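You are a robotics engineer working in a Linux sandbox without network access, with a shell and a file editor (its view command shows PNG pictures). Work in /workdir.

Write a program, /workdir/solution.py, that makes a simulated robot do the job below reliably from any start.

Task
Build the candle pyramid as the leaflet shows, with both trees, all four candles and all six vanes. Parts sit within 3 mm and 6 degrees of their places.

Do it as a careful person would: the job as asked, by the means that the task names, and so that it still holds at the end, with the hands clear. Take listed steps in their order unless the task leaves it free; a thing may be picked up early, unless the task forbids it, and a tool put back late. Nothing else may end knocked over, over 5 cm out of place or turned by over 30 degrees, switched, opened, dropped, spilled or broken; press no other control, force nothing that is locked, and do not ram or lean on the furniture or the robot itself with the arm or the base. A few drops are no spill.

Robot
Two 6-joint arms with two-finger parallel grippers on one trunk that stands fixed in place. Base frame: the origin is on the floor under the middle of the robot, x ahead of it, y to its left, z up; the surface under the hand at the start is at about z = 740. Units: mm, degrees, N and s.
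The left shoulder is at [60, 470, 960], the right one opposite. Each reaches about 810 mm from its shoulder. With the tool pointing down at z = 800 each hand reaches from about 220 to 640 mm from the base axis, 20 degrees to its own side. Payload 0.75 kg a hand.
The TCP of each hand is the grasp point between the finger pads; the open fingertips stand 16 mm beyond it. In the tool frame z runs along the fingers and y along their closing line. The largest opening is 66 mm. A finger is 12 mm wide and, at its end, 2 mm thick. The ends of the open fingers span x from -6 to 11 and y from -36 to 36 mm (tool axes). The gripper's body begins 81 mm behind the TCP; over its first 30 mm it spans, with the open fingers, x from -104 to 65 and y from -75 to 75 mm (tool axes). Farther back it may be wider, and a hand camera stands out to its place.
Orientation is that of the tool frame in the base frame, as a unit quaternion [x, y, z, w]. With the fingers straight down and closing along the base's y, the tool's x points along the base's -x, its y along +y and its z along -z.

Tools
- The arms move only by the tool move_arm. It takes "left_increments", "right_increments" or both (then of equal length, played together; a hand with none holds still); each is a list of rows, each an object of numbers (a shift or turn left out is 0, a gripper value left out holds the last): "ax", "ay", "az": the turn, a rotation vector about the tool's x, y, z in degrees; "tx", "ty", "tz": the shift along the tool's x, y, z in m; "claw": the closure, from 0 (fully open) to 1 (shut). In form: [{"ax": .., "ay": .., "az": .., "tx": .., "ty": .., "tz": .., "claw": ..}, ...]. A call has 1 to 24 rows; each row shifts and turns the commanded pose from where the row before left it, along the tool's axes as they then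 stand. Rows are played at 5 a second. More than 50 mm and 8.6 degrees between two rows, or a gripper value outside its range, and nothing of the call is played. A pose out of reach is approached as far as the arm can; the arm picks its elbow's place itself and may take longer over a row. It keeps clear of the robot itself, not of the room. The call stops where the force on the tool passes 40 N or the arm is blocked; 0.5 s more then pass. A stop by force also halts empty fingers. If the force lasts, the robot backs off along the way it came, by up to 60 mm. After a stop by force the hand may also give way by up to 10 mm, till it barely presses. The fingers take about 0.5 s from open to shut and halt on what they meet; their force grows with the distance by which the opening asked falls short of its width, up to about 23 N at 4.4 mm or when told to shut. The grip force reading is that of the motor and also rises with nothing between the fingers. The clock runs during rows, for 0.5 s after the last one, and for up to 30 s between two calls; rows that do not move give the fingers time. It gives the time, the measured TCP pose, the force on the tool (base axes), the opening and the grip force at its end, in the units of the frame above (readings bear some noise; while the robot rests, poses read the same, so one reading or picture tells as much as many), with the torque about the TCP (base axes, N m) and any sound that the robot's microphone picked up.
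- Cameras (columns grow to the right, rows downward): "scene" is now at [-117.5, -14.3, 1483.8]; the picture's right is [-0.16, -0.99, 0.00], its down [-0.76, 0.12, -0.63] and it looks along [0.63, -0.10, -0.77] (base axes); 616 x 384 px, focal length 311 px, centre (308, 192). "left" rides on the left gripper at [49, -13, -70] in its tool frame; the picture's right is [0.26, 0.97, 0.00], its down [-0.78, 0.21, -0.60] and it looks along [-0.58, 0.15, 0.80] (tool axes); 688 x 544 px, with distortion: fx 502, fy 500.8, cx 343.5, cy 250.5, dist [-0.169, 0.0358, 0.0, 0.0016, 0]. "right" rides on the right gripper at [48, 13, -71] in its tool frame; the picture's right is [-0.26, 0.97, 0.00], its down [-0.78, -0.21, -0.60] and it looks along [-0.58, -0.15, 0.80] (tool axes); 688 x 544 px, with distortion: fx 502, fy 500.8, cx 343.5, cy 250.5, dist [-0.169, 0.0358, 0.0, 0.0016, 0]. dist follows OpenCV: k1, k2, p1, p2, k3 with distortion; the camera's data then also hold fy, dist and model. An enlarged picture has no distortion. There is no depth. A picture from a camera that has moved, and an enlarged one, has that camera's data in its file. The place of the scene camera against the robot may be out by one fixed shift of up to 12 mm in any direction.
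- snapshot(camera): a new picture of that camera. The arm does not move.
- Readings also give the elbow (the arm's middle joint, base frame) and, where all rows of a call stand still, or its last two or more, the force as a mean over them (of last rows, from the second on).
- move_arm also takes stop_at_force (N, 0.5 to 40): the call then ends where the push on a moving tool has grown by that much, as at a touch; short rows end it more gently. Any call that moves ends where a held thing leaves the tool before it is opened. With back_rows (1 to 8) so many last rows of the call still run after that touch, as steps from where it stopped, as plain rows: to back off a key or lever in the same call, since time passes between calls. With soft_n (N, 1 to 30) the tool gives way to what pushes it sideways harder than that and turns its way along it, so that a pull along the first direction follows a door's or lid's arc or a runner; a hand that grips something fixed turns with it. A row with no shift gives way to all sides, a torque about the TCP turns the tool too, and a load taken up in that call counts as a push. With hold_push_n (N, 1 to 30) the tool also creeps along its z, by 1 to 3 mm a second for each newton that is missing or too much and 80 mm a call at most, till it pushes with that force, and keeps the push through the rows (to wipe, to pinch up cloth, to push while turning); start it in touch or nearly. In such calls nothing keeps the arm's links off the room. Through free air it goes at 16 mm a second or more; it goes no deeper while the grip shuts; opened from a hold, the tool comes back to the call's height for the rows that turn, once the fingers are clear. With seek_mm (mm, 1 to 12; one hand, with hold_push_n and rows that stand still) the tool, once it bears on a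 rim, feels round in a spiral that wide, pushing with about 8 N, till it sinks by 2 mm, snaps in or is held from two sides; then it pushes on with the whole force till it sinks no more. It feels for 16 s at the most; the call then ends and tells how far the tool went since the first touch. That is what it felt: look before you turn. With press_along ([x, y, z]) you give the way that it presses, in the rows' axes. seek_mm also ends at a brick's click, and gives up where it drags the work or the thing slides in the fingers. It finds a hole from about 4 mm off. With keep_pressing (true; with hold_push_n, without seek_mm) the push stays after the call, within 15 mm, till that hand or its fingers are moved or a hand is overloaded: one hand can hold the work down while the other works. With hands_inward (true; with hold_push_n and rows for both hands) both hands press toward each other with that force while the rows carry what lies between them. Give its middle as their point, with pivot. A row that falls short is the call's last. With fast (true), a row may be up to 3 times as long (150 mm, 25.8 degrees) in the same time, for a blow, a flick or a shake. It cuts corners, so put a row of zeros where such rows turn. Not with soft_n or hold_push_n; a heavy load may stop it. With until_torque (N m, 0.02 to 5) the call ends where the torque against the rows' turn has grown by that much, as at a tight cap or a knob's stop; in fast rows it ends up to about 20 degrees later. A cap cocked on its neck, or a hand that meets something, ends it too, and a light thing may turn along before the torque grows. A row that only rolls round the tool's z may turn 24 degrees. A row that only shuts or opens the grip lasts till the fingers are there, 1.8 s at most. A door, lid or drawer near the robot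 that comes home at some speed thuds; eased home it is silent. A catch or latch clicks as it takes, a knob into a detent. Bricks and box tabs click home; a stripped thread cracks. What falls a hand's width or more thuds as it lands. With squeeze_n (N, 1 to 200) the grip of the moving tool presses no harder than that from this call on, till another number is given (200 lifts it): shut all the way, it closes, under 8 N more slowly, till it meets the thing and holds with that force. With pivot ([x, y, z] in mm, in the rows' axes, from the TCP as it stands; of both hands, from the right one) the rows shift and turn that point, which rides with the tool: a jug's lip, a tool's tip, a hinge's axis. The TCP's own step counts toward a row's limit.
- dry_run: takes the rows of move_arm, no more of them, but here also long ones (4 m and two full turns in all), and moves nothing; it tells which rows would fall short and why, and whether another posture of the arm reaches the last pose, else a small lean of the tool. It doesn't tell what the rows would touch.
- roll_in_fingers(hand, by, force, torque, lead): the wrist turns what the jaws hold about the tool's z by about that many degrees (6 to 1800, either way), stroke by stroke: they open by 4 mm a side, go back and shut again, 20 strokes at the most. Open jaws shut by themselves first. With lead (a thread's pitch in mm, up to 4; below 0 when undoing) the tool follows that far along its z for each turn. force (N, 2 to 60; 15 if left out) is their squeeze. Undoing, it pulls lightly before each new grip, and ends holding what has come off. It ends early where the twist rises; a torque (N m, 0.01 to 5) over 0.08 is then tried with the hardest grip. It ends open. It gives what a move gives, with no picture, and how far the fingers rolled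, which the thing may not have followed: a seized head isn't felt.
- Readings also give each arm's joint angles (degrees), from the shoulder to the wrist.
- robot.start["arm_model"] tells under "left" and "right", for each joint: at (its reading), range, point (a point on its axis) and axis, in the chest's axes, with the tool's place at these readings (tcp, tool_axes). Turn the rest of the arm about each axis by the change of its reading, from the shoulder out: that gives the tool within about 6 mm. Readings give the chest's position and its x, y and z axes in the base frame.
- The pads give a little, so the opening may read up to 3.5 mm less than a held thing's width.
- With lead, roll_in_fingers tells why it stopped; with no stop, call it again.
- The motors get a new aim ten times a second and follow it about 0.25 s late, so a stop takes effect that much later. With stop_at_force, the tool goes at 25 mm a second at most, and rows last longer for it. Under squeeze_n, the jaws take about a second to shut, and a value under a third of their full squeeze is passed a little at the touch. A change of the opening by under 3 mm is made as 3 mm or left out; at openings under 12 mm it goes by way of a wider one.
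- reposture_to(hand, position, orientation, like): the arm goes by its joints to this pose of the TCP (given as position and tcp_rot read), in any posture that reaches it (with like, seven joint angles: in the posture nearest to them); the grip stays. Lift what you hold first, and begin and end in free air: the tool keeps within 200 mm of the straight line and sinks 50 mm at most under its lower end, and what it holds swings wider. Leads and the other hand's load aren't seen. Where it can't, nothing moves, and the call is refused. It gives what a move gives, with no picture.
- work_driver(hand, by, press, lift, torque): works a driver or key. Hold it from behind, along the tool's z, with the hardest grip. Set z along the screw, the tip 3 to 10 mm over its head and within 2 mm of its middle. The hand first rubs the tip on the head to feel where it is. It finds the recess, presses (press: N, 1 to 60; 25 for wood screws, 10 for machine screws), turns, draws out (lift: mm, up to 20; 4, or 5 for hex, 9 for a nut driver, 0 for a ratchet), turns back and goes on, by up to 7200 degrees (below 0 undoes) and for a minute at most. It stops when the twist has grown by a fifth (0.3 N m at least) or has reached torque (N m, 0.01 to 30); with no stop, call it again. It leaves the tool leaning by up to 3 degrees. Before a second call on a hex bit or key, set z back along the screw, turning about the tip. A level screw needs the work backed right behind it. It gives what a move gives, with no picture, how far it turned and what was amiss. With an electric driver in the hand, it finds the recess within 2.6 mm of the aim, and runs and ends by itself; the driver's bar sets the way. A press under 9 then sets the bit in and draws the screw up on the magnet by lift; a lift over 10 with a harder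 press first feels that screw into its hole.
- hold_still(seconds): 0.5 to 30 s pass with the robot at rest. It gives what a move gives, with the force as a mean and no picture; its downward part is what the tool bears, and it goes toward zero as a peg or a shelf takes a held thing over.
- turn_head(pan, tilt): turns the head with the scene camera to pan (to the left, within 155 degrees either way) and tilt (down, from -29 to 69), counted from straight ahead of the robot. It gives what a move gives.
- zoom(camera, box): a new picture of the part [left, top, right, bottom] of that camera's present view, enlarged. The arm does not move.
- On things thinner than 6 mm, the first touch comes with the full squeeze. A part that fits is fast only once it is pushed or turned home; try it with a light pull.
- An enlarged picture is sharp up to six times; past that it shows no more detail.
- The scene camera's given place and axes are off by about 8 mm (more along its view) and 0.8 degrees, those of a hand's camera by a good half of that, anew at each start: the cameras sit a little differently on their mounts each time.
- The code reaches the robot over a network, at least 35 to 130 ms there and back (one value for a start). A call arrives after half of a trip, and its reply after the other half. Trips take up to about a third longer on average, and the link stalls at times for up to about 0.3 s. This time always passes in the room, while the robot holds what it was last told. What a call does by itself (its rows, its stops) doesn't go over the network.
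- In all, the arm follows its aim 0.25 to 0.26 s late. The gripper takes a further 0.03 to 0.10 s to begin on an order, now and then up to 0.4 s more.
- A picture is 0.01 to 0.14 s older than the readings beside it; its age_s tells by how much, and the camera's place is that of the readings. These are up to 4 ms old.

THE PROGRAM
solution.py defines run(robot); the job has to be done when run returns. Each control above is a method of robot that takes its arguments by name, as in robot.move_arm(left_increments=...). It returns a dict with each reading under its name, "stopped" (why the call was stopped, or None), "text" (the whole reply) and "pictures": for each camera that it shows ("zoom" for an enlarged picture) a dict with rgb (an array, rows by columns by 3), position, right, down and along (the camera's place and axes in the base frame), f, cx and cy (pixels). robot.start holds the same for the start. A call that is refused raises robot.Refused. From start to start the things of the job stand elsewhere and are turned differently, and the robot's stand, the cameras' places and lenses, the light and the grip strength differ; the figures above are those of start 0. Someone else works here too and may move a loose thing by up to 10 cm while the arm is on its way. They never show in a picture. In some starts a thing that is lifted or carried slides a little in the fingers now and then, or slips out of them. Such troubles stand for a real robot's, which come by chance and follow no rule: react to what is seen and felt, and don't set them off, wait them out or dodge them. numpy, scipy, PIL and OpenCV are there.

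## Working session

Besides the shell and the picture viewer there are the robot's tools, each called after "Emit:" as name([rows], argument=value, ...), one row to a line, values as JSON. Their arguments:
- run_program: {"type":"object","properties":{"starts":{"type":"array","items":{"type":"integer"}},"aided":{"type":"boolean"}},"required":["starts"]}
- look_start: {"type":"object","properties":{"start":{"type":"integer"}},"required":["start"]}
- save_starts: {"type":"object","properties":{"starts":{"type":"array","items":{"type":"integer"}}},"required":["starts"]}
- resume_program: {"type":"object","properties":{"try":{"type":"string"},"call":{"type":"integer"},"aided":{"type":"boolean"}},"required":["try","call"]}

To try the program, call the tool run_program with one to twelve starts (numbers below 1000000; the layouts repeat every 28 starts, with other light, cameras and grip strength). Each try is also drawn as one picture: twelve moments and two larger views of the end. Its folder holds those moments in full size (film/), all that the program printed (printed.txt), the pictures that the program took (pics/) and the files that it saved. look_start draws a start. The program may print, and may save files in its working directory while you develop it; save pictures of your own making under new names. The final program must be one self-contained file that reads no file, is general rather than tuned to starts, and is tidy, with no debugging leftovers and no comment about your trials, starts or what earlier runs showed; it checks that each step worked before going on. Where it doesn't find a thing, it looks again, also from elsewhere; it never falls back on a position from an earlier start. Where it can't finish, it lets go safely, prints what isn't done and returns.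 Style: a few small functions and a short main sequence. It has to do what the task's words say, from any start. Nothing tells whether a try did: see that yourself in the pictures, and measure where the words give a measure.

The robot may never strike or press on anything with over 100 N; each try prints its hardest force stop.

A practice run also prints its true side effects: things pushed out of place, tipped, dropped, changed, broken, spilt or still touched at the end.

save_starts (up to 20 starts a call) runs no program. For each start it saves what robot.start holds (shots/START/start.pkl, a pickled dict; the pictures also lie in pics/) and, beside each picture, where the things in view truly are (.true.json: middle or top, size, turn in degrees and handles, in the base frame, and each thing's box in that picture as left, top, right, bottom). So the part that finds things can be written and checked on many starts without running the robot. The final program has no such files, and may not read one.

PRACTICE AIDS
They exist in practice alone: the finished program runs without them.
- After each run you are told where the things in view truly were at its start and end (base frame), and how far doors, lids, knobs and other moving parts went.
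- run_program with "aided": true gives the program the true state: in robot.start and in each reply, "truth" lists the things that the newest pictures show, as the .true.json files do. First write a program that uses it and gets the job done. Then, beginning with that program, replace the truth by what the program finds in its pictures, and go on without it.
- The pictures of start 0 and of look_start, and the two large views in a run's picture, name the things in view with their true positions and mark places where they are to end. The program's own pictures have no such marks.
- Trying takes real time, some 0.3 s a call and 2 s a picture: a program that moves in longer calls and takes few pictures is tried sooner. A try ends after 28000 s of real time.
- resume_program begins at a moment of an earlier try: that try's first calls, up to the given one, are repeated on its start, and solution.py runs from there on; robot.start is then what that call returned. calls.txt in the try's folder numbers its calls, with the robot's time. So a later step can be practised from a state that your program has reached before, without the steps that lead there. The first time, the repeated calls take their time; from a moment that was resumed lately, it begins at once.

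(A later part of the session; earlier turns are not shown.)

```bash
cd /workdir; cat dev/b.sh; dev/b.sh 037 2>&1 | cut -c1-220 | head -150
```

```text
#!/bin/bash
# b.sh RUNGLOB : only the notable lines
for d in /workdir/runs/$1*; do echo "== $(basename $d)"; awk '/ try /{t=$1" "$3"@"$5} /Setback|Not fin|hook|fixture|gone|Error|built/{print t": "$0} /attempt [1-9]/{print t": "$0} /pick .* cost (inf|[1-9][0-9]\.)/{print t": "$0} /in hand share 0.[0-5]/{print t": "$0} /standoff share 0.[0-5]/{print t": "$0} /release share 0.[0-6]/{print t": "$0} /inspect .* share 0.[0-5]/{print t": "$0}' $d/out.txt | sed -e 's/  */ /g' -e 's/\[ /[/g' | cut -c1-130 | head -${2:-25}; done
== 037_start100
hub 1@642: in hand share 0.59 moved [-0.5 0.1 0.5 -0.5 0.9 -0.3] opening 16.4
vane 1@815: in hand share 0.59 moved [2.1 -0.9 -2. 0.3 -0.9 -0.5] opening 10.8
vane 1@943: in hand share 0.57 moved [2.3 0.6 -2. 0. -2.3 1.7] opening 10.8
vane 1@1008: fixture tray [55, 116, 116, 116] moved [-1.7 0.5 0.3 0.1 0.2 0.2]
vane 2@1060: The pyramid is built.
== 037_start101
vane 1@874: in hand share 0.59 moved [-0.1 0.1 0.7 -0.4 0.1 -0.2] opening 10.9
vane 1@1065: pick vane cost inf left at [6. 0. 10.] lean 78 width 11.8 open 0 skew 0
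vane 1@1065: hook left at [706. 191. 773.] lean 40 pull [-37. 15. -0.]
vane 2@1079: pick vane cost inf left at [6. 0. 10.] lean 77 width 11.8 open 0 skew 0
vane 2@1079: hook left at [665. 247. 783.] lean 28 pull [-51. 21. -0.]
vane 4@1122: inspect vane share 0.59 hits 93 off [-1.4 0.3 0.9 0.9 -1.3 -0.8]
vane 4@1122: The pyramid is built.
== 037_start103
turntable 1@78: gone vane -73 0.18 at [233. 430. 756.]
vane 1@1097: pick vane cost inf left at [6. 0. 10.] lean 132 width 11.8 open 0 skew 0
vane 1@1097: hook left at [610. 127. 755.] lean 28 pull [-47. 29. -0.]
vane 2@1114: pick vane cost inf left at [6. 0. 10.] lean 116 width 11.8 open 0 skew 0
vane 2@1114: hook left at [636. 141. 759.] lean 28 pull [-47. 28. -0.]
vane 3@1134: pick vane cost inf left at [6. 0. 10.] lean 121 width 11.8 open 0 skew 0
vane 3@1134: hook left at [597. 155. 759.] lean 15 pull [-34. 21. -0.]
vane 4@1155: pick vane cost inf left at [6. 0. 10.] lean 118 width 11.8 open 0 skew 0
vane 4@1155: Setback: no hand can take the vane where it lies
vane 5@1159: pick vane cost inf left at [6. 0. 10.] lean 118 width 11.8 open 0 skew 0
vane 5@1159: Setback: no hand can take the vane where it lies
vane 6@1174: pick vane cost inf left at [6. 0. 10.] lean 118 width 11.8 open 0 skew 0
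vane 6@1174: Setback: no hand can take the vane where it lies
vane 7@1189: pick vane cost inf left at [6. 0. 10.] lean 118 width 11.8 open 0 skew 0
vane 7@1189: Setback: no hand can take the vane where it lies
vane 8@1204: pick vane cost inf left at [6. 0. 10.] lean 118 width 11.8 open 0 skew 0
vane 8@1204: Setback: no hand can take the vane where it lies
vane 9@1219: pick vane cost inf left at [6. 0. 10.] lean 118 width 11.8 open 0 skew 0
vane 9@1219: Setback: no hand can take the vane where it lies
vane 10@1234: pick vane cost inf left at [6. 0. 10.] lean 118 width 11.8 open 0 skew 0
vane 10@1234: Setback: no hand can take the vane where it lies
vane 11@1249: pick vane cost inf left at [6. 0. 10.] lean 118 width 11.8 open 0 skew 0
vane 11@1249: Setback: no hand can take the vane where it lies
vane 12@1264: pick vane cost inf left at [6. 0. 10.] lean 118 width 11.8 open 0 skew 0
vane 12@1264: Setback: no hand can take the vane where it lies
== 037_start104
vane 1@713: standoff share 0.53 moved [-0. -0. -0.1 -0.1 -0.1 -0. ]
vane 1@995: in hand share 0.57 moved [-0.3 0.4 2.3 -0. 2.5 -0.9] opening 13.0
vane 1@1079: The pyramid is built.
== 037_start109
shaft 1@583: attempt 1 short 0.4
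vane 2@1066: The pyramid is built.
== 037_start111
vane 1@1114: pick vane cost inf left at [6. 0. 10.] lean 66 width 11.8 open 0 skew 0
vane 1@1114: hook left at [586. 237. 762.] lean 15 pull [-51. 20. -0.]
vane 2@1128: pick vane cost inf left at [6. 0. 10.] lean 64 width 11.8 open 0 skew 0
vane 2@1128: hook left at [527. 249. 767.] lean 15 pull [-51. 20. -0.]
vane 3@1147: pick vane cost inf left at [6. 0. 10.] lean 62 width 11.8 open 0 skew 0
vane 3@1147: hook left at [495. 262. 768.] lean 15 pull [-51. 21. -0.]
vane 4@1166: Setback: the fingers did not close on the vane as expected
vane 5@1186: The pyramid is built.
== 037_start112
turntable 1@81: Setback: the left arm did not get where it was sent
shaft 1@637: attempt 1 short -0.4
vane 1@795: in hand share 0.56 moved [2.6 0.2 0.2 -0.2 0.1 -2. ] opening 1.8
vane 1@1109: pick vane cost 16.3 left at [22. -12. 7.] lean 48 width 13.2 open 29 skew 0
vane 1@1109: standoff share 0.31 moved [0. 0.1 0. 0. -0. 0. ]
vane 1@1109: Setback: the left arm was stopped: stopped in row 1 (left hand): the held thing left the tool; the commanded pose is 
vane 2@1120: pick vane cost 15.6 left at [7. 0. 20.] lean 52 width 11.8 open 20 skew 0
vane 2@1120: in hand share 0.17 moved [11.5 0.2 -0.6 -0.2 -36.6 -0.1] opening 11.3
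vane 2@1120: Setback: the vane is not in the hand as it should be
vane 3@1205: in hand share 0.57 moved [1.5 0.5 3.1 0.7 0.8 0.1] opening 11.3
vane 3@1205: in hand share 0.03 moved [5. -0. -5.1 -0. -40.5 0. ] opening 11.3
vane 3@1205: Setback: the vane is not in the hand as it should be
vane 4@1228: in hand share 0.03 moved [4.9 -0. -5.5 0. -42. 0. ] opening 11.2
vane 4@1228: Setback: the vane is not in the hand as it should be
vane 5@1251: gone vane -2211 0.00 at [499. 440. 795.]
vane 5@1251: Setback: the pyramid is not where it was
vane 6@1332: in hand share 0.53 moved [0.4 -0.4 2.2 1. -0.5 -0.5] opening 10.8
vane 6@1332: Setback: the pyramid is not where it was
vane 7@1355: Setback: the pyramid is not where it was
vane 8@1378: gone vane -74 0.05 at [541. -640. 759.]
vane 2@1577: pick vane cost 11.2 left at [9. -9. 7.] lean 48 width 13.2 open 29 skew 0
vane 2@1577: Setback: cannot convert float NaN to integer
vane 2@1577: ValueError: cannot convert float NaN to integer
vane 3@1634: Setback: the left arm cannot reach there
vane 4@1699: if len(s.log)>2000 or len(s.log)%20==0 and open('out.txt').read().count('Setback')>9: raise KeyError('dev stop')
== 037_start113
shaft 1@614: attempt 1 short 0.8
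vane 2@1174: pick vane cost 10.8 left at [8. -12. 7.] lean 33 width 13.2 open 21 skew 0
vane 2@1174: The pyramid is built.
== 037_start115
vane 1@708: in hand share 0.25 moved [7.9 0. -3.4 1.3 -2.6 0.6] opening 10.8
vane 1@708: Setback: the vane is not in the hand as it should be
vane 1@889: in hand share 0.57 moved [0.8 -0.1 0.3 -0.4 2.5 0.1] opening 10.8
vane 1@953: pick vane cost inf left at [6. 0. 10.] lean 75 width 11.8 open 0 skew 0
vane 1@953: hook left at [626. 57. 767.] lean 40 pull [-45. 31. -0.]
vane 2@971: pick vane cost inf left at [6. 0. 10.] lean 75 width 11.8 open 0 skew 0
vane 2@971: hook left at [585. 71. 762.] lean 28 pull [-46. 31. -0.]
vane 3@990: pick vane cost inf left at [6. 0. 10.] lean 75 width 11.8 open 0 skew 0
vane 3@990: hook left at [554. 97. 761.] lean 15 pull [-33. 23. -0.]
vane 1@1063: pick vane cost inf left at [6. 0. 10.] lean 59 width 11.8 open 0 skew 0
vane 1@1063: hook left at [375. 163. 770.] lean 15 pull [-37. 40. -0.]
vane 2@1081: fixture tray [1, 120, 125, 125] moved [-11.6 13.5 -0. 0. 0.1 -2. ]
vane 3@1107: The pyramid is built.
== 037_start124
hub 1@649: in hand share 0.58 moved [-0.7 -0.1 -0. 0.3 -0.4 0.1] opening 15.3
vane 1@780: in hand share 0.43 moved [-9.4 -0.3 0.4 0.4 6.3 0.3] opening 11.1
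vane 1@780: in hand share 0.51 moved [-1.2 -0.3 0.3 -0.4 0. 0.3] opening 2.1
vane 1@866: standoff share 0.01 moved [0. 0. 0. -0.1 -0.3 -0. ]
vane 1@866: Setback: the vane is no longer where it was
vane 2@871: fixture tray [0, 14, 15, 17] moved [-77.6 59.9 0.5 -0. 0. -39.5]
vane 2@871: gone vane -3191 0.01 at [400. 353. 751.]
vane 2@871: gone vane -2947 0.01 at [557. 247. 768.]
vane 2@871: gone vane -2180 0.00 at [635. 336. 754.]
vane 2@871: Setback: the fingers did not close on the vane as expected
vane 3@924: fixture tray [18, 34, 34, 15] moved [20. 27.8 0.4 -0. 0. -15.5]
vane 1@1150: fixture tray [44, 35, 21, 34] moved [0. 0. 0. 0. 0. 0.]
vane 1@1150: fixture tray [32, 17, 18, 32] moved [0. 0. 0. 0. 0. 0.]
vane 2@1188: in hand share 0.32 moved [14.2 -0. 4. 0.1 -54.4 0.1] opening 2.1
vane 2@1188: Setback: the vane is not in the hand as it should be
vane 3@1209: fixture base [61, 981, 979, 1004] moved [18.8 -45.2 1. 0.1 0.1 17.9]
vane 3@1209: fixture tray [0, 13, 35, 34] moved [-30.7 -102.6 0.3 0. 0. -4.1]
vane 3@1209: The pyramid is built.
== 037_start127
vane 1@1054: pick vane cost inf left at [6. 0. 10.] lean 63 width 11.8 open 0 skew 0
vane 1@1054: Setback: no hand can take the vane where it lies
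vane 2@1054: pick vane cost inf left at [6. 0. 10.] lean 63 width 11.8 open 0 skew 0
vane 2@1054: Setback: no hand can take the vane where it lies
vane 3@1068: pick vane cost inf left at [6. 0. 10.] lean 63 width 11.8 open 0 skew 0
vane 3@1068: Setback: no hand can take the vane where it lies
vane 4@1078: pick vane cost inf left at [6. 0. 10.] lean 63 width 11.8 open 0 skew 0
vane 4@1078: Setback: no hand can take the vane where it lies
vane 5@1088: pick vane cost inf left at [6. 0. 10.] lean 63 width 11.8 open 0 skew 0
vane 5@1088: Setback: no hand can take the vane where it lies
vane 6@1098: pick vane cost inf left at [6. 0. 10.] lean 63 width 11.8 open 0 skew 0
vane 6@1098: Setback: no hand can take the vane where it lies
vane 7@1108: pick vane cost inf left at [6. 0. 10.] lean 63 width 11.8 open 0 skew 0
vane 7@1108: Setback: no hand can take the vane where it lies
vane 8@1118: pick vane cost inf left at [6. 0. 10.] lean 63 width 11.8 open 0 skew 0
vane 8@1118: Setback: no hand can take the vane where it lies
vane 9@1128: pick vane cost inf left at [6. 0. 10.] lean 63 width 11.8 open 0 skew 0
vane 9@1128: Setback: no hand can take the vane where it lies
vane 10@1138: pick vane cost inf left at [6. 0. 10.] lean 63 width 11.8 open 0 skew 0
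vane 10@1138: Setback: no hand can take the vane where it lies
vane 11@1148: pick vane cost inf left at [6. 0. 10.] lean 63 width 11.8 open 0 skew 0
vane 11@1148: Setback: no hand can take the vane where it lies
vane 12@1158: if len(s.log)>2000 or len(s.log)%20==0 and open('out.txt').read().count('Setback')>9: raise KeyError('dev stop')
vane 12@1158: KeyError: 'dev stop'
== 037_start135
tree 1@157: attempt 1 short 0.7
candle 1@379: in hand share 0.53 moved [-5.1 -0.1 -0.7 0.8 -18.5 -0.1] opening 12.7
candle 1@379: attempt 1 short 0.2
candle 1@379: in hand share 0.52 moved [-8.6 0.1 0.5 0.3 -22.2 -0.1] opening 12.7
candle 1@379: attempt 2 short 0.2
```

```bash
cd /workdir; wc -c src/*; cat src/a_base.py src/b_shape.py src/c_parts.py
```

```text
  3065 src/a_base.py
 10945 src/b_shape.py
  5936 src/c_parts.py
 19593 src/d_vision.py
  3111 src/e_kin.py
 12511 src/f_arm.py
  6155 src/g_route.py
 11010 src/h_world.py
  5414 src/i_find.py
 18478 src/j_plan.py
 14396 src/k_look.py
 10668 src/l_hands.py
  8061 src/m_main.py
129343 total
"""Builds the candle pyramid with two arms, guided by fitting models of the parts to camera pictures.

Lengths are in mm and angles in degrees. A pose is a 4 x 4 matrix in the robot's base frame.
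"""
import functools
import itertools

import cv2
import numpy as np
from scipy.linalg import block_diag
from scipy.spatial import ConvexHull, cKDTree
from scipy.spatial.transform import Rotation

TABLE = 740.0
UP = np.array([0.0, 0.0, 1.0])


class Trouble(Exception):
    """A step did not go as planned."""


SETBACKS = Trouble, ValueError, IndexError


def best(entries):
    return max(entries, key=lambda entry: entry[0])


def cheapest(entries):
    return min(entries, key=lambda entry: entry[0], default=(np.inf,))


# ---------------------------------------------------------------- poses

def unit(v):
    return v / np.maximum(np.linalg.norm(v, axis=-1, keepdims=True), 1e-12)


def shift(x=0.0, y=0.0, z=0.0):
    pose = np.tile(np.eye(4), (*np.broadcast(x, y, z).shape, 1, 1))
    pose[..., 0, 3], pose[..., 1, 3], pose[..., 2, 3] = x, y, z
    return pose


def turn(axis, angle):
    i, j = {"x": (1, 2), "y": (2, 0), "z": (0, 1)}[axis]
    c, s = np.cos(np.radians(angle)), np.sin(np.radians(angle))
    pose = np.tile(np.eye(4), (*np.shape(c), 1, 1))
    pose[..., i, i], pose[..., i, j], pose[..., j, i], pose[..., j, j] = c, -s, s, c
    return pose


def chain(*choices):
    """Every product of one pose out of each choice, as a stack."""
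    poses = np.eye(4)[None]
    for choice in choices:
        poses = (poses[:, None] @ np.reshape(choice, (-1, 4, 4))).reshape(-1, 4, 4)
    return poses


def inverse(pose):
    out = pose.copy()
    out[..., :3, :3] = np.swapaxes(pose[..., :3, :3], -1, -2)
    out[..., :3, 3:] = -out[..., :3, :3] @ pose[..., :3, 3:]
    return out


def carry(pose, points):
    """Points taken along by a pose, or by each of a stack of poses."""
    place = pose[..., :3, 3] if pose.ndim == 2 or np.ndim(points) == 1 else pose[..., None, :3, 3]
    return np.asarray(points, float) @ np.swapaxes(pose[..., :3, :3], -1, -2) + place


def nudged(pose, step):
    """The pose shifted by step[:3] and turned about its own origin by step[3:], both in outer axes."""
    out = pose.copy()
    out[:3, :3] = Rotation.from_rotvec(step[3:], degrees=True).as_matrix() @ pose[:3, :3]
    out[:3, 3] += step[:3]
    return out


def offset(pose, origin):
    """The step that nudges origin into pose."""
    spin = Rotation.from_matrix(pose[:3, :3] @ origin[:3, :3].T).as_rotvec(degrees=True)
    return np.r_[pose[:3, 3] - origin[:3, 3], spin]


def lever(arm):
    """Turns a nudge about one point into the same nudge about a point that lies so far from it."""
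    matrix = np.eye(6)
    matrix[:3, 3:] = np.radians(np.cross(np.eye(3), arm)).T
    return matrix


def angle_between(a, b):
    return np.degrees(np.arccos(np.clip(np.sum(unit(a) * unit(b), axis=-1), -1, 1)))


def heading(v):
    return np.degrees(np.arctan2(v[1], v[0]))


def wrapped(angle, period=360.0):
    return (angle + period / 2) % period - period / 2


# ---------------------------------------------------------------- solids

MATERIALS = "table board base pale wood white red green brass wall robot hole".split()
FLOOR, BOARD, BASE, PALE, WOOD, WHITE, RED, GREEN, BRASS, WALL, ROBOT, HOLE = range(len(MATERIALS))


class Lathe:
    """A solid of revolution; its profile of (radius, height) runs from the foot outward and up."""

    def __init__(self, material, profile, at=(0.0, 0.0)):
        self.material, self.at = material, np.array([*at, 0.0])
        self.profile = np.array(profile, float)
        self.low, self.high = self.profile[:-1], self.profile[1:]
        self.normals = unit(self.high - self.low)[:, ::-1] * [1, -1]
        ring = np.radians(np.arange(0, 360, 15))
        self.corners = np.vstack([self.place(np.tile(p, (len(ring), 1)), ring) for p in self.profile])

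    def place(self, profile, angle):
        return np.c_[profile[:, 0] * np.cos(angle), profile[:, 0] * np.sin(angle), profile[:, 1]] + self.at

    def hit(self, eye, rays):
        """How far each ray goes before it meets the solid."""
        eye = eye - self.at
        (r0, z0), (r1, z1) = self.low.T, self.high.T
        flat = np.abs(z1 - z0) < 1e-6
        slope = (r1 - r0) / np.where(flat, np.inf, z1 - z0)
        dx, dy, dz = rays.T[:, :, None]
        r = r0 + slope * (eye[2] - z0)
        a = dx * dx + dy * dy - (slope * dz) ** 2
        b = dx * eye[0] + dy * eye[1] - r * slope * dz
        with np.errstate(all="ignore"):
            root = np.sqrt(b * b - a * (eye[0] ** 2 + eye[1] ** 2 - r * r))
            side = np.stack([(-b - root) / a, (-b + root) / a])
            on_side = ~flat & ((eye[2] + side * dz - z0) * (eye[2] + side * dz - z1) <= 0) & (side > 0)
            face = (z0 - eye[2]) / dz
            reach = np.hypot(eye[0] + face * dx, eye[1] + face * dy)
            on_face = flat & ((reach - r0) * (reach - r1) <= 0) & (face > 0)
        return np.minimum(np.where(on_side, side, np.inf).min((0, 2)), np.where(on_face, face, np.inf).min(1))

    def distance(self, points):
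        """How far points lie outside of the solid; below zero inside."""
        points = points - self.at
        from_low = np.c_[np.hypot(points[:, 0], points[:, 1]), points[:, 2]][:, None] - self.low
        span = self.high - self.low
        share = np.clip(np.sum(from_low * span, 2) / np.sum(span * span, 1), 0, 1)
        with np.errstate(all="ignore"):
            level = from_low[..., 1] / span[:, 1]
            walls = np.sum((level >= 0) & (level < 1) & (level * span[:, 0] > from_low[..., 0]), 1)
        return np.linalg.norm(from_low - share[..., None] * span, axis=2).min(1) * np.where(walls % 2, -1, 1)

    def edges(self, eye, spacing):
        """Points on the outline seen from eye, with their tangents and outward normals."""
        eye, found = eye - self.at, []
        away, towards = max(np.hypot(*eye[:2]), 1e-6), np.arctan2(eye[1], eye[0])

        def add(profile, angle, along, normal):
            c, s, one = np.cos(angle), np.sin(angle), np.ones(len(angle))
            tangent = np.c_[-s, c, 0 * c] if along is None else np.c_[along[0] * c, along[0] * s, along[1] * one]
            found.append(np.c_[self.place(profile, angle), tangent, normal[0] * c, normal[0] * s, normal[1] * one])

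        for low, high, normal in zip(self.low, self.high, self.normals):
            count = int(np.linalg.norm(high - low) / spacing + 0.6)
            grazing = (normal @ low - normal[1] * eye[2]) / (normal[0] * away) if abs(normal[0]) > 1e-6 else 2
            if count and abs(grazing) < 1:
                line = low + np.outer((np.arange(count) + 0.5) / count, high - low)
                for side in (-1, 1):
                    add(line, np.full(count, towards + side * np.arccos(grazing)), unit(high - low), normal)
        before, after = self.normals[[0, *range(len(self.low))]], self.normals[[*range(len(self.low)), -1]]
        before[0], after[-1] = (0, -1), (0, 1)
        for point, one, two in zip(self.profile, before, after):
            if point[0] > 0.3 and one[0] * two[1] - one[1] * two[0] > 0.05:
                count = max(8, int(2 * np.pi * point[0] / spacing))
                angle = towards + (np.arange(count) + 0.5) * 2 * np.pi / count
                sight = np.c_[away * np.cos(angle - towards) - point[0], np.full(count, eye[2] - point[1])]
                angle = angle[(sight @ one) * (sight @ two) < 0]
                add(np.tile(point, (len(angle), 1)), angle, None, unit(one + two))
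        return np.vstack(found) if found else np.zeros((0, 9))


class Block:
    """The convex solid around some points."""

    def __init__(self, material, points):
        hull = ConvexHull(points)
        self.material, self.corners = material, hull.points[hull.vertices]
        self.planes = np.unique(hull.equations.round(5), axis=0)
        ridges = []
        for i, (corners, others) in enumerate(zip(hull.simplices, hull.neighbors)):
            for k, j in enumerate(others):
                one, two = hull.equations[i, :3], hull.equations[j, :3]
                if i < j and one @ two < 0.9999:
                    ridges.append([*hull.points[np.delete(corners, k)], one, two])
        self.ridges = np.array(ridges)

    def hit(self, eye, rays):
        rate = rays @ self.planes[:, :3].T
        with np.errstate(all="ignore"):
            cross = -(self.planes[:, :3] @ eye + self.planes[:, 3]) / rate
        enter, leave = np.where(rate < 0, cross, -np.inf).max(1), np.where(rate >= 0, cross, np.inf).min(1)
        return np.where((enter < leave) & (enter > 0), enter, np.inf)

    def distance(self, points):
        beyond = np.maximum(self.corners.min(0) - points, points - self.corners.max(0))
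        depth = (points @ self.planes[:, :3].T + self.planes[:, 3]).max(1)
        return np.where(depth > 0, np.maximum(depth, np.linalg.norm(np.maximum(beyond, 0), axis=1)), depth)

    def edges(self, eye, spacing):
        start, end, one, two = self.ridges.transpose(1, 0, 2)
        outline = np.sum(one * (eye - start), 1) * np.sum(two * (eye - start), 1) < 0
        counts = (np.linalg.norm(end - start, axis=1) / spacing + 0.6).astype(int) * outline
        ridge = np.repeat(np.arange(len(counts)), counts)
        share = (np.arange(len(ridge)) - np.repeat(np.cumsum(counts) - counts, counts) + 0.5) / counts[ridge]
        span = (end - start)[ridge]
        return np.c_[start[ridge] + share[:, None] * span, unit(span), unit(one + two)[ridge]]


def box(material, xs, ys, zs, pose=np.eye(4)):
    return Block(material, carry(pose, list(itertools.product(xs, ys, zs))))


class Frame:
    """Something with a pose, which may ride on another frame."""

    def __init__(self, pose, parent=None):
        self.local, self.parent = pose, parent

    @property
    def pose(self):
        return self.local if self.parent is None else self.parent.pose @ self.local

    @pose.setter
    def pose(self, pose):
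        self.local = pose if self.parent is None else inverse(self.parent.pose) @ pose

    @property
    def position(self):
        return self.pose[:3, 3]

    def ride_on(self, parent):
        pose, self.parent = self.pose, parent
        self.pose = pose

    def rides_on(self, frame):
        return frame is self or (self.parent is not None and self.parent.rides_on(frame))


class Body(Frame):
    """A frame with a shape."""

    def __init__(self, name, solids, pose, parent=None):
        super().__init__(pose, parent)
        self.name, self.solids, self.seat, self.sure = name, solids, None, False
        self.views, self.failed_grips, self.setbacks = [], [], 0
        self.corners = np.vstack([solid.corners for solid in solids])
        self.middle = (self.corners.min(0) + self.corners.max(0)) / 2
        self.radius = np.linalg.norm(self.corners - self.middle, axis=1).max() + 1

    @property
    def centre(self):
        return carry(self.pose, self.middle)

    def distance(self, points, limits):
        """How far points lie from the body, where that is under their limits."""
        points, found = carry(inverse(self.pose), points), np.full(len(points), np.inf)
        for solid in (solid for solid in self.solids if solid.material != HOLE):
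            close = np.arange(len(points))
            for k in (2, 0, 1):
                a, b = solid.corners[:, k].min(), solid.corners[:, k].max()
                close = close[np.abs(points[close, k] - (a + b) / 2) < (b - a) / 2 + limits[close]]
            found[close] = np.minimum(found[close], solid.distance(points[close]))
        return found


def gaps(bodies, poses, balls, limit=15.0, floor=TABLE):
    """For balls (x, y, z, radius) at each pose, the room between them and the bodies or the floor, up to the limit."""
    centres = carry(poses, balls[..., :3])
    radii = np.broadcast_to(balls[..., 3], centres.shape[:-1])
    points, reach = np.ascontiguousarray(centres.reshape(-1, 3).T), limit + radii.ravel()
    room, low, high = points[2] - floor, points - reach, points + reach
    least, most = low.min(1, initial=np.inf), high.max(1, initial=-np.inf)
    for body in bodies:
        corners = carry(body.pose, body.corners)
        a, b = corners.min(0), corners.max(0)
        if np.all((least < b) & (most > a)):
            near = np.flatnonzero((low[2] < b[2]) & (low[1] < b[1]) & (high[1] > a[1]) & (low[0] < b[0]) & (high[0] > a[0]))
            room[near] = np.minimum(room[near], body.distance(points[:, near].T, reach[near]))
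    return np.minimum((room.reshape(radii.shape) - radii).min(-1), limit)


def screened(bodies, points, eyes):
    """Whether bodies stand in the lines of sight to some points."""
    line = points[..., None, :] + unit(eyes - points)[..., None, :] * np.arange(32, 230, 14)[:, None]
    return gaps(bodies, np.eye(4), np.insert(line, 3, 8.0, -1), 5, -np.inf) < 0


def inset(region, points):
    """How far points lie inside of a level region, given by the lines round it."""
    return -np.max(points[..., :2] @ region[:, :2].T + region[:, 2], -1)


def cast(bodies, eye, rays):
    """What unit rays meet first: the distance, the material and the solid's number (100 a body)."""
    with np.errstate(all="ignore"):
        depth = np.where(rays[:, 2] < 0, (TABLE - eye[2]) / rays[:, 2], 1e5)
    material, number = np.full(len(rays), FLOOR), np.full(len(rays), -1)
    for i, body in enumerate(bodies):
        back = inverse(body.pose)
        origin, turned = carry(back, eye), rays @ back[:3, :3].T
        towards = body.middle - origin
        near = np.flatnonzero(towards @ towards - np.maximum(turned @ towards, 0) ** 2 < body.radius ** 2)
        for k, solid in enumerate(body.solids if len(near) else ()):
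            reach = solid.hit(origin, turned[near])
            first = reach < depth[near]
            depth[near[first]], material[near[first]], number[near[first]] = reach[first], solid.material, 100 * i + k
    return depth, material, number


# ---------------------------------------------------------------- the things of the job

# For each material: its mean tone, the spread of that, and how its two colour ratios change with brightness.
COLOURS = [
    (FLOOR, (4.35, -0.41, -0.10), (0.38, 0.055, 0.035), (-0.03, 0.0)),
    (BOARD, (4.12, 0.15, -0.345), (0.30, 0.042, 0.035), (0.0, 0.0)),
    (BASE, (4.05, 0.46, -0.54), (0.30, 0.055, 0.05), (0.0, 0.0)),
    (PALE, (4.80, 0.085, -0.41), (0.25, 0.04, 0.038), (-0.08, 0.17)),
    (WOOD, (4.45, 0.23, -0.58), (0.32, 0.045, 0.042), (-0.05, 0.12)),
    (WHITE, (5.0, -0.03, -0.14), (0.28, 0.035, 0.04), (0.0, 0.05)),
    (RED, (3.8, 1.33, -0.24), (0.36, 0.24, 0.07), (-0.2, 0.0)),
    (GREEN, (3.62, -0.71, -0.69), (0.30, 0.08, 0.08), (-0.1, -0.05)),
    (GREEN, (3.1, -0.37, -0.45), (0.5, 0.08, 0.07), (0.0, 0.0)),
    (BRASS, (3.7, 0.45, -1.3), (0.42, 0.17, 0.2), (-0.15, 0.1)),
    (WALL, (5.0, -0.03, -0.03), (0.3, 0.04, 0.04), (0.0, 0.0)),
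    (ROBOT, (3.1, -0.04, -0.04), (0.42, 0.09, 0.08), (0.0, 0.0)),
]

CUPS = [(70.75 * a, 70.75 * b) for a in (1, -1) for b in (1, -1)]
DOWELS = [(75.0, 0.0), (-75.0, 0.0)]
PEGS = [(34.0, 0.0), (-34.0, 0.0)]
SLOTS = turn("z", np.arange(0, 360, 60)) @ shift(18.7, 0, 25)
CANDLE_HOLDERS = [(x, 0.0) for x in (-99, -33, 33, 99)]
POST_HOLDERS = [(26.0, 170.0), (74.0, 170.0)]
SHAFT_HOLDER = (122.0, 170.0)
VANE_STANDS = [(x, y) for x in (-85, 0, 85) for y in (0, 162)]

# Sections through a finger: the tool's z, the span along x, and the span outward from the grip.
FINGER = np.array([(-73, -20, 20, 6, 30), (-50, -27, 27, 6, 27), (-24, -16.5, 17, 3, 21), (15.5, 1, 6, 0, 2)])


def rod(material, radius, low, high, at=(0.0, 0.0)):
    return Lathe(material, [(0, low), (radius, low), (radius, high), (0, high)], at)


def finger(side):
    return [Block(ROBOT, [(x, side * y, z) for z, *spans in FINGER for x in spans[:2] for y in spans[2:]])]


def vane():
    """The origin lies under the shank, in the middle of the tenon."""
    bend = [(93.1 + 12 * np.cos(a), 10.5 + 12 * np.sin(a)) for a in np.radians(np.linspace(100.5, 0, 6))]
    blade = [(x, side * y, z) for x, y in [(30.4, 11), *bend] for side in (1, -1) for z in (1.35, -1.35)]
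    tenon = [(side * x, y, z) for x, z in ((7, 0), (7, -18), (5, -20)) for side in (1, -1) for y in (2, -2)]
    return [box(PALE, (-5.5, 32), (-5.9, 5.9), (0, 13.2)), Block(PALE, tenon),
            Block(PALE, carry(shift(z=6.6) @ turn("x", 28), blade))]


SHAPES = {
    "base": [Lathe(BASE, [(0, 0), (124.7, 0), (124.7, 11.6), (122.9, 15), (121, 18), (0, 18)]), rod(BRASS, 11.8, 18, 21),
             Lathe(WALL, [(0, 18), (3, 18), (3, 38.5), (2.2, 39.3), (0, 39.3)]),
             *(Lathe(PALE, [(0, 18), (4, 18), (4, 34.6), (3, 35.6), (0, 35.6)], at) for at in DOWELS),
             *(Lathe(BRASS, [(0, 18), (16.8, 18), (16.8, 21), (10.5, 21), (10.5, 35.6), (9, 35.6), (7.5, 34), (7.5, 21),
                             (0, 21)], at) for at in CUPS)],
    "rack": [box(BOARD, (-133.9, 145.8), (-29.7, 292.8), (0, 8)), rod(BOARD, 9.5, 8, 28, SHAFT_HOLDER),
             *(rod(BOARD, 10.5, 8, 22, at) for at in CANDLE_HOLDERS),
             *(rod(PALE, 2.5, 8, 18, (x, 68)) for x in (-99, -33)),
             *(box(BOARD, (x - 5, x + 5), (238, 288), (8, 20)) for x in (-38, 52))],
    "tray": [box(BOARD, (-128.4, 128.4), (-29.7, 292.8), (0, 8)),
             *(box(BOARD, (-8, 8), (-13, 13), (8, 30), shift(*at)) for at in VANE_STANDS)],
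    "leaflet": [Block(WHITE, [(x, y, z) for x in (-212, 212) for y, z in ((0, 0), (150, 262), (300, 0))])],
    "turntable": [rod(WHITE, 52, 0, 6), rod(PALE, 11, 6, 46), *(rod(PALE, 3, 6, 18, at) for at in PEGS)],
    "tree": [rod(WOOD, 10, 0, 14),
             Lathe(GREEN, [(0, 14), (14, 14), (14, 22), (10.5, 28), (12, 28), (12, 36), (8, 42), (9, 42), (9, 51),
                           (0.8, 64), (0, 64)])],
    "post": [Lathe(WOOD, [(0, 0), (9.7, 0), (9.7, 21), (7.2, 25.7), (9.3, 30.3), (7.2, 35.6), (9.1, 52.6), (7.1, 69.4),
                          (9.7, 75.6), (9.7, 100), (4, 100), (4, 114.8), (2.8, 116), (0, 116)])],
    "candle": [Lathe(RED, [(0, 0), (6.9, 0), (6.9, 62), (2.2, 69), (0, 70)])],
    "beam": [box(RED, (-90, 90), (-12.8, 12.8), (0, 12)),
             *(rod(HOLE, r, z - 0.03, z + 0.03, (x, 0)) for x, r in ((-75, 4.2), (0, 6.2), (75, 4.2)) for z in (0, 12))],
    "shaft": [Lathe(PALE, [(0, 0), (4, 0), (4, 18), (6, 18), (6, 103.5), (4, 103.5), (4, 122), (3, 123), (0, 123)])],
    "hub": [Lathe(WOOD, [(0, 0), (29, 0), (29, 24), (28, 25), (0, 25)]),
            Lathe(RED, [(0, 25), (8.9, 25), (8.9, 43.7), (6.2, 48.3), (0, 51)]),
            *(box(HOLE, (-7.6, 7.6), (-3.3, 3.3), (-0.03, 0.03), slot) for slot in SLOTS)],
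    "vane": vane(),
    "palm": [box(ROBOT, (-20, 20), (-75, 75), (-99, -73)), box(ROBOT, (-40, 24), (-28, 28), (-200, -86)),
             Block(ROBOT, [(x, y, z) for x, z in ((-40, -115), (-40, -133), (-75, -136), (-115, -116), (-104, -95))
                           for y in (-25, 25)])],
    "trunk": [box(ROBOT, (-200, 180), (-600, 600), (TABLE, 835)),
              *(rod(ROBOT, 95, 835, 1000, (60, y)) for y in (470, -470))],
    "upper arm": [box(ROBOT, (-30, 80), (-40, 40), (0, 330))],
    "forearm": [box(ROBOT, (-30, 30), (-36, 36), (-20, 320))],
    "left finger": finger(1),
    "right finger": finger(-1),
}

# The leaflet's steps: the part, what carries it, its seats on that, and how deep it sinks into them.
STEPS = {
    "turntable": ("base", [shift(z=21) @ turn("z", 90)], 18.3),
    "tree": ("turntable", [shift(*at, 6) for at in PEGS], 12),
    "post": ("base", [shift(*at, 18) for at in DOWELS], 17.6),
    "candle": ("base", [shift(*at, 21) for at in CUPS], 14.6),
    "beam": ("base", [shift(z=118)], 16),
    "shaft": ("base", [shift(z=45)], 85),
    "hub": ("shaft", [shift(z=103.5)], 19.5),
    "vane": ("hub", SLOTS, 20),
}
GUIDES = {"beam": ("post",), "shaft": ("beam", "turntable")}
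SPINNING = "turntable", "hub"
```

```bash
cd /workdir; cat src/j_plan.py
```

```text
# ---------------------------------------------------------------- choosing grips

PASSING, TOW = 3.0, 40.0
ROUND = turn("z", np.arange(0, 360, 15))
EITHER_WAY = turn("z", [0, 180])


def round_grips(height, leans, bearings=0, depths=0):
    """Grips across a round section, with the hand leaning from its axis."""
    return chain(turn("z", bearings), shift(z=height), turn("y", 180 - np.array(leans)), shift(z=depths), EITHER_WAY)


def flat_grips(places, tips, leans):
    """Grips on two faces, with the fingertips at some height along the z of each place."""
    leans = np.array(leans)
    heights = tips + 15.5 * np.cos(np.radians(leans)) + 2.5 * np.abs(np.sin(np.radians(leans)))
    return chain(places, shift(z=heights) @ turn("y", 180 - leans), EITHER_WAY @ shift(-3.5))


def grip_families(name):
    """The turns that leave a part the same, and its grips as poses of the hand, width and drawback."""
    leans, steep = np.arange(0, 121, 15), np.arange(-60, 61, 15)
    if name == "turntable":
        rims = chain(turn("z", np.arange(0, 180, 30)), shift(52, 0, 3) @ turn("y", 90) @ turn("z", 90))
        return EITHER_WAY, [(round_grips(37, leans[:6], np.arange(0, 180, 15)), 22, 0),
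                            (flat_grips(rims, -22, [-30, 0, 30]), 6, 1)]
    if name == "hub":
        rims = chain(turn("z", [0, 30]), shift(29, 0, 12.5) @ turn("y", 90) @ turn("z", 90))
        return ROUND[::4], [(round_grips(41.5, leans[:3], [0, 15, 30, 45]), 17.8, 0),
                            (round_grips(38.5, leans[3:6], [0, 15, 30, 45]), 17.8, 0),
                            (flat_grips(rims, -17, [-30, 0, 30]), 25, 1), (round_grips(6, [135, 160, 180], [0, 30]), 58, 2)]
    if name == "beam":
        return chain(EITHER_WAY, shift(z=6) @ turn("x", [0, 180]) @ shift(z=-6)), [
            (flat_grips(shift(x), tips, angles), 25.6, (x / 80) ** 3 + tips / 8) for tips in (0.5, 3, 5.5)
            for x, angles in ((0, steep), (25, steep), (50, steep), (72, steep[:5]), (84, [-38, -49, -60]))]
    if name == "vane":
        blade = shift(z=6.6) @ turn("x", 28 + 90)
        return np.eye(4)[None], [
            *((flat_grips(shift(x, 0, 6.6) @ turn("x", [roll, roll + 180]), tips, angles), width, 0.6 + tips / 12)
              for roll, width in ((0, 11.8), (90, 13.2)) for tips in (-7, -3.5, -1)
              for x, angles in ((4, steep), (11, steep[:8]), (19, steep[:6]))),
            *((chain(blade @ shift(80), turn("y", np.arange(150, 391, 20)), shift(z=-depth), EITHER_WAY), 2.7, depth / 30)
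              for depth in (2, 14))]
    sections = {"tree": [(18, 28, 0), (47, 18, 1.5), (6, 20, 1)],
                "candle": [(10, 13.8, 0.2), (24, 13.8, 0.2), (42, 13.8, 0), (56, 13.8, 0.1)],
                "post": [(10.5, 19.4, 0.3), (88, 19.4, 0)],
                "shaft": [(35, 12, 0.2), (65, 12, 0.1), (96, 12, 0), (114, 8, 0.4)]}
    return ROUND, [(round_grips(height, angles, 0, depth), width, drawback + (depth / 12) ** 2)
                   for height, width, drawback in sections[name]
                   for angles, depth in ((leans, 0), (leans[:5], -6), ([*leans[3:], 52], -11.5))]


def askew(grips):
    """Ways to pinch the end of the beam at an angle, so that it swings about a corner into line with the pads.

    Each is the number of a grip, the beam's swing, the width to open for and the drawback.
    """
    for k, grip in enumerate(grips):
        x, _, z = carry(grip, [3.5, 0, 15.5])
        for angle in (-36, -29, -22, -15, 15, 22, 29, 36) if x > 70 else ():
            side, slope = np.sign(angle), np.tan(np.radians(abs(angle)))
            span = 25.6 * np.hypot(1, slope) + (90 - x) * slope
            if span < WIDEST - 7 and z + (90 - x) * (-grip[2, 2] - 0.35) < 14 - 3 * slope:
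                yield k, shift(90, -12.8 * side) @ turn("z", angle) @ shift(-90, side * span / 2), span, 0.5 + 3 * slope


def crowding(room, least):
    """The cost of coming so near to something."""
    return np.where(room > least, 2.5 * np.maximum(1 - (room - least) / 8, 0) ** 3, np.inf)


@functools.cache
class Grips:
    """All ways to hold a kind of part, as poses of the hand in the part's frame."""

    def __init__(self, name):
        self.symmetries, families = grip_families(name)
        poses = np.vstack([family[0] for family in families])
        widths, drawbacks = (np.concatenate([np.full(len(f[0]), f[k], float) for f in families]) for k in (1, 2))
        part, back = [Body(name, SHAPES[name], np.eye(4))], shift(z=-np.arange(0, 50, 8.0))[:, None]
        fits = gaps(part, poses, hand_balls(widths), 2, -np.inf) > -0.4
        fits &= gaps(part, poses @ back, hand_balls(widths + 8), 3, -np.inf).min(0) > 1.5
        slant = angle_between(carry(poses, (49, 0, -70)) - part[0].middle, UP)
        drawbacks += 1.5 * np.maximum(1 - slant / 36, 0) * (name in ("tree", "candle", "post", "shaft"))
        self.poses, self.widths, self.drawbacks = poses[fits], widths[fits], drawbacks[fits]
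        self.turned = self.symmetries[:, None] @ self.poses
        ways_in = [(k, np.eye(4), width, 0.0) for k, width in enumerate(self.widths)]
        self.ways_in = [np.array(column) for column in zip(*ways_in, *(askew(self.poses) if name == "beam" else ()))]

    def passing_from(self, grip, width):
        """For each turn and grip, the cost of taking the part so from a hand that holds it."""
        takers = inverse(grip) @ self.turned
        cost = np.where(takers[..., 2, 2] < 0.5, PASSING + 2 * np.maximum(takers[..., 2, 2], 0) + self.drawbacks, np.inf)
        cost[np.linalg.norm(takers[..., :3, 3], axis=-1) < 18] = np.inf
        ok = np.isfinite(cost)
        balls = hand_balls(np.broadcast_to(self.widths + 12, ok.shape)[ok])
        room = gaps(gripper_bodies(width + 10), takers[ok], balls, 30, -np.inf)
        cost[ok] += crowding(room / 2.5, 1.5)
        return cost

    def passing(self):
        return np.array([self.passing_from(grip, width).min(0) for grip, width in zip(self.poses, self.widths)])


def distrust(part, grips):
    """The cost of grips for being like those that have failed on a part."""
    return sum(2.0 * np.all(np.abs(grips - failed) < (0.45, 0.45, 0.45, 9), (-1, -2)) for failed in part.failed_grips)


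def glare(arm, hands):
    """The cost of a hand's camera looking up into the light."""
    return np.maximum(hands[..., 2, :3] @ arm.mount[:3, 2] + 0.5, 0)


def station(arm, hands, widths, rise, obstacles, extra=0.0, caution=1.0):
    """The cost of gripping or letting go at each pose of the hand, and the best opening for it.

    Of the poses that differ only in their first index, the dearer ones are not checked and are given up.
    """
    stops = np.stack([hands, hands @ shift(z=-18), hands @ shift(z=-STANDOFF), shift(z=rise / 2) @ hands, shift(z=rise) @ hands])
    joints = arm.true.joints_for(stops)
    least, widths = 2 * awkwardness(joints).max(0) + 3 * glare(arm, hands) + extra, np.broadcast_to(widths, hands.shape[:-2])
    costs, openings, ranks = np.full(least.shape, np.inf), np.zeros(least.shape), least.argsort(0).argsort(0)
    for batch in range(14):
        for margin, drawback in ((16, 0), (8, 0.7)):
            due = (ranks >= 2 ** batch - 1) & (ranks < 2 ** (batch + 1) - 1) & (least + drawback < costs.min(0) - 0.05)
            if due.any():
                opening = np.minimum(widths[due] + margin, WIDEST)
                room = gaps(obstacles, hands[due], hand_balls(widths[due]), 9)
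                for stop in joints:
                    room = np.minimum(room, room_at(arm, stop[due], hand_balls(opening), obstacles, 9))
                cost = least[due] + drawback + caution * crowding(room, 0.8)
                openings[due], costs[due] = np.where(cost < costs[due], opening, openings[due]), np.minimum(cost, costs[due])
    return costs, openings


def placing(world, arm, part, seats, grips, widths):
    """For each seat and turn of the part, and each grip, the cost of setting it in and the opening to let go with."""
    hands = chain([seat.pose for seat in seats], Grips(part.name).symmetries)[:, None] @ grips
    eyes, feet = (inverse(hands) @ world.head.pose)[..., :3, 3], inverse(grips)[..., :3, 3]
    hidden = screened(gripper_bodies(WIDEST)[:1], feet, eyes)
    leverage = (np.linalg.norm(grips[..., :2, 3], axis=-1) / 36) ** 3
    return station(arm, hands, widths, STEPS[part.name][2] + HOVER, world.fixed(part), 0.6 * hidden + leverage, 2.0)


def onward_costs(world, part, seats):
    """For each arm and grip, the cost of getting the part into a seat: directly, then with ever more passes."""
    grips = Grips(part.name)
    costs = {arm: placing(world, arm, part, seats, grips.poses, grips.widths)[0].min(0) for arm in world.arms}
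    while True:
        yield costs
        costs = {arm: np.minimum(costs[arm], (grips.passing + costs[arm.other]).min(1)) for arm in world.arms}


def pick_plan(world, parts, seats):
    """The cheapest way to pick up one of some parts: its cost, the part, the arm, the hand's pose on the part before
    and after it shuts, the grip's width and the opening.
    """
    grips, plans = Grips(parts[0].name), []
    numbers, swings, spans, drawbacks = grips.ways_in
    hands = chain(grips.symmetries, swings @ grips.poses[numbers])
    for passes, onward in zip(range(3), onward_costs(world, parts[0], seats)):
        for part, arm in itertools.product(parts, world.arms):
            extra = np.resize(drawbacks + (grips.drawbacks + onward[arm])[numbers], len(hands)) + distrust(part, hands)
            cost, openings = station(arm, part.pose @ hands, np.resize(spans, len(hands)), world.headroom(part),
                                     world.fixed(part), extra)
            k = cost.argmin()
            at = k // len(numbers), numbers[k % len(numbers)]
            plans.append((cost[k], part, arm, hands[k], grips.turned[at], grips.widths[at[1]], openings[k]))
        if cheapest(plans)[0] < PASSING * (passes + 1):
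            break
    return cheapest(plans)


def place_plan(world, arm, seats):
    """The cheapest way to set the held part in: its cost, the seat, the part's turn in it and the opening."""
    cost, openings = placing(world, arm, arm.load, seats, inverse(arm.load.local), arm.opening + 1.5)
    k, turns = cost.argmin(), Grips(arm.load.name).symmetries
    return cost[k, 0], seats[k // len(turns)], turns[k % len(turns)], openings[k, 0]


def meetings(world, giver):
    """Poses of a hand for passing its part on, well over the table and the things on it, with the cost of each."""
    places = shift(*np.meshgrid([300, 360, 420, 480], [-240, -160, -80, 0, 80, 160, 240], TABLE + np.array([130, 200, 270])))
    hands = places.reshape(-1, 1, 4, 4) @ np.eye(4)[None].repeat(500, 0)
    hands[..., :3, :3] = Rotation.random(hands[..., 0, 0].size, 0).as_matrix().reshape(hands[..., :3, :3].shape)
    joints = giver.true.joints_for(np.stack([hands, hands @ shift(z=-STANDOFF)]))
    cost = awkwardness(joints).max(0) + np.abs(joints[0] - giver.joints).mean(-1) / 150 + glare(giver, hands)
    hands, joints, cost = hands[cost < 1.2], joints[:, cost < 1.2], cost[cost < 1.2]
    under = carry(hands, giver.load.local[:3, 3])
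    cost += (under[:, 2] - TABLE) / 400 + np.maximum(1 - inset(world.top, under) / 120, 0)
    cost += np.maximum(1 - np.linalg.norm((under - world.one("base").position)[:, :2], axis=1) / 200, 0)
    return hands, joints, cost


def clear_meeting(world, giver, mine, theirs, opening):
    """Whether both arms have room at these joint angles."""
    bodies = Stance(giver, mine[0] - giver.errors, giver.opening).bodies
    return (room_at(giver, mine, burden(giver, 16), world.fixed(giver.load), 35).min() >= 35
            and room_at(giver.other, theirs, hand_balls(opening), world.fixed(giver.load), 35).min() >= 35
            and room_at(giver.other, theirs, hand_balls(opening), bodies[3:], 35).min() >= 35)


def pass_plan(world, giver, onward, limit):
    """The cheapest way under a limit to pass the held part on: its cost, the giver's joints, the new grip, its width."""
    part, taker, grips, plans = giver.load, giver.other, Grips(giver.load.name), []
    costs = grips.passing_from(inverse(part.local), giver.opening + 1.5) + onward[taker] + distrust(part, grips.turned)
    choices = [np.unravel_index(k, costs.shape) for k in np.argsort(costs, None)[:25] if costs.flat[k] < limit]
    hands, mine, efforts = meetings(world, giver) if choices else [None] * 3
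    for at in choices:
        grip, width = grips.turned[at], grips.widths[at[1]]
        theirs = taker.true.joints_for(hands @ part.local @ grip @ shift(z=[0, -STANDOFF])[:, None])
        cost = costs[at] + (efforts + awkwardness(theirs).max(0) + glare(taker, hands @ part.local @ grip)) / 2
        for k in np.argsort(cost)[:40]:
            if cost[k] < min(limit, cheapest(plans)[0]) and clear_meeting(world, giver, mine[:, k], theirs[:, k], width + 14):
                plans.append((cost[k], mine[0, k], grip, width))
    return cheapest(plans)


def hook_plan(world, part):
    """The cheapest way to draw a part nearer with shut fingertips set behind it: its cost, the arm, its pose, the pull."""
    arm = min(world.arms, key=lambda arm: np.linalg.norm(part.centre - arm.true.shoulder[:3, 3]))
    outward = shift(*part.centre[:2], TABLE) @ turn("z", heading(part.centre - arm.true.shoulder[:3, 3]))
    span, plans = np.arange(-part.radius - 30, part.radius + 35, 5), []
    tips = chain(outward, shift(*np.meshgrid(span, span, np.arange(3, 28, 3))))
    tips = tips[gaps([part], tips, np.zeros((1, 4))) > 2.5]
    for aside in (-7, 7):
        tips = tips[gaps([part], tips, np.array([(-x, aside, 5, 0) for x in range(10, 36, 5)])) < 0]
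    leans = chain(turn("z", np.arange(-40, 41, 20)), turn("y", 180 - np.array([15, 28, 40, 50])), EITHER_WAY @ shift(*-FINGERTIP))
    for length in (25, 40, 55):
        free = tips[gaps(world.fixed(part), tips, np.array([(-x, 0, 0, 0) for x in range(0, length + 36, 5)])) > 1.5]
        hands, pull = chain(free, leans), -length * outward[:3, 0]
        hands = hands[np.abs(gaps([part], hands, hand_balls(0)[HAND_BALLS[:, 2] > -15], 5, -np.inf) - 2) < 1.5]
        joints = arm.true.joints_for(shift(*np.array([LIFT * UP, 0 * UP, pull / 2, pull, pull + LIFT * UP]).T)[:, None] @ hands)
        cost = awkwardness(joints).max(0) + carry(hands, FINGERTIP) @ (outward[:3, 0] + 4 * UP) / 30 - length / 15
        some = np.argsort(cost)[:min(1500, np.isfinite(cost).sum())]
        cost = cost[some] + crowding(room_at(arm, joints[:, some], hand_balls(0), world.fixed(part)).min(0), 0.8)
        plans += [(cost.min(), arm, hands[some[cost.argmin()]], pull)] if len(some) else []
    return cheapest(plans)


def tow_plan(world):
    """The cheapest way to take hold of the base by a candle cup: its cost, the arm, the grip and the opening."""
    base, plans = world.one("base"), []
    grips = chain([shift(*at) for at in CUPS], ROUND, round_grips(32, [0, 15, 30, 45], 0, -8))
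    for arm in world.arms:
        hands = base.pose @ grips
        ends = awkwardness(arm.true.joints_for(shift(-TOW) @ hands))
        cost, openings = station(arm, hands, 27.0, LIFT, world.fixed(), ends + hands[:, 0, 3] / 100)
        plans.append((cost.min(), arm, grips[cost.argmin()], openings[cost.argmin()]))
    return cheapest(plans)


def out_of_reach(world):
    """Whether the base stands so far off that neither hand gets to one of its cups."""
    cups = carry(world.one("base").pose, np.c_[CUPS, np.zeros(len(CUPS))])
    return np.min([np.linalg.norm((cups - arm.true.shoulder[:3, 3])[:, :2], axis=1) for arm in world.arms], 0).max() > 732


def sweep_plan(world, angle):
    """The cheapest way to spin the rotor by pushing a blade with shut fingertips: its cost, the arm and its poses."""
    hub, way, plans = world.one("hub"), np.sign(angle), []
    vanes = [vane for vane in world.riders(hub) if vane is not hub]
    bearings = np.r_[np.linspace(-30 * way, angle - 18 * way, int(abs(angle) / 5) + 3), angle - 26 * way]
    leans = chain(ROUND[::2], turn("y", [180, 165, 150]), ROUND[::3] @ shift(*-FINGERTIP))
    for arm, vane in itertools.product(world.arms, vanes):
        tips = hub.position + carry(turn("z", heading(vane.pose[:, 0]) + bearings), (75, 0, 20))
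        hands = shift(*tips.T)[:, None] @ leans
        joints = arm.true.joints_for(np.r_[hands[::3], shift(z=LIFT + 15) @ hands[[0, -1]]])
        cost = awkwardness(joints).max(0) + glare(arm, leans) + 1 + leans[:, 2, 2]
        some = np.argsort(cost)[:min(20, np.isfinite(cost).sum())]
        room = np.minimum(room_at(arm, joints[0, some], hand_balls(0), vanes, 20),
                          room_at(arm, joints[:, some], hand_balls(0), world.fixed(*vanes), 20).min(0))
        plans += [(each, arm, hands[:, k]) for each, k in zip(cost[some] + crowding(room, 5), some)]
    return cheapest(plans)


def press_plan(world, vane):
    """The cheapest way to set shut fingertips on a vane, over its tenon: its cost, the arm and its pose."""
    spot = shift(*carry(vane.pose, [2, 0, 13.2]))
    hands = chain(spot, ROUND, turn("y", [180, 168, 156, 144]), ROUND[::3] @ shift(*-FINGERTIP))
    leaning = (angle_between(hands[:, :3, 2], -UP) / 30) ** 2
    costs = {arm: station(arm, hands, 0.0, LIFT + 15, world.fixed(vane), leaning)[0] for arm in world.arms}
    return cheapest((cost.min(), arm, hands[cost.argmin()]) for arm, cost in costs.items())


def aside_plan(world, arm):
    """The cheapest way to lay the held part on a free piece of the table: its cost, the hand's pose, the opening."""
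    part, spots = arm.load, chain(shift(*np.meshgrid(range(260, 661, 40), range(-640, 641, 40), TABLE + 20)))
    spots = spots[(inset(world.top, spots[:, :3, 3]) > part.radius + 25)]
    room = gaps(world.fixed(part), spots, np.zeros((1, 4)), part.radius + 40, -np.inf)
    spots = spots[np.argsort(np.abs(np.linalg.norm((spots - arm.true.shoulder)[:, :2, 3], axis=1) - 430) / 4 - room)[:6]]
    turns = chain(ROUND[::2], turn("y", [0, 90, 180, 270]), turn("z", np.arange(0, 360, 30)), shift(*-part.middle))
    heights = 3 - carry(turns, part.corners)[..., 2].min(1)
    hands = chain(spots, shift(z=heights - 20) @ turns, inverse(part.local))
    toppling = np.resize(heights / 15 * (turns[:, 2, 2] < 0.9), len(hands))
    cost, openings = station(arm, hands, arm.opening + 1.5, LIFT, world.fixed(part), toppling)
    return cost.min(), hands[cost.argmin()], openings[cost.argmin()]
```

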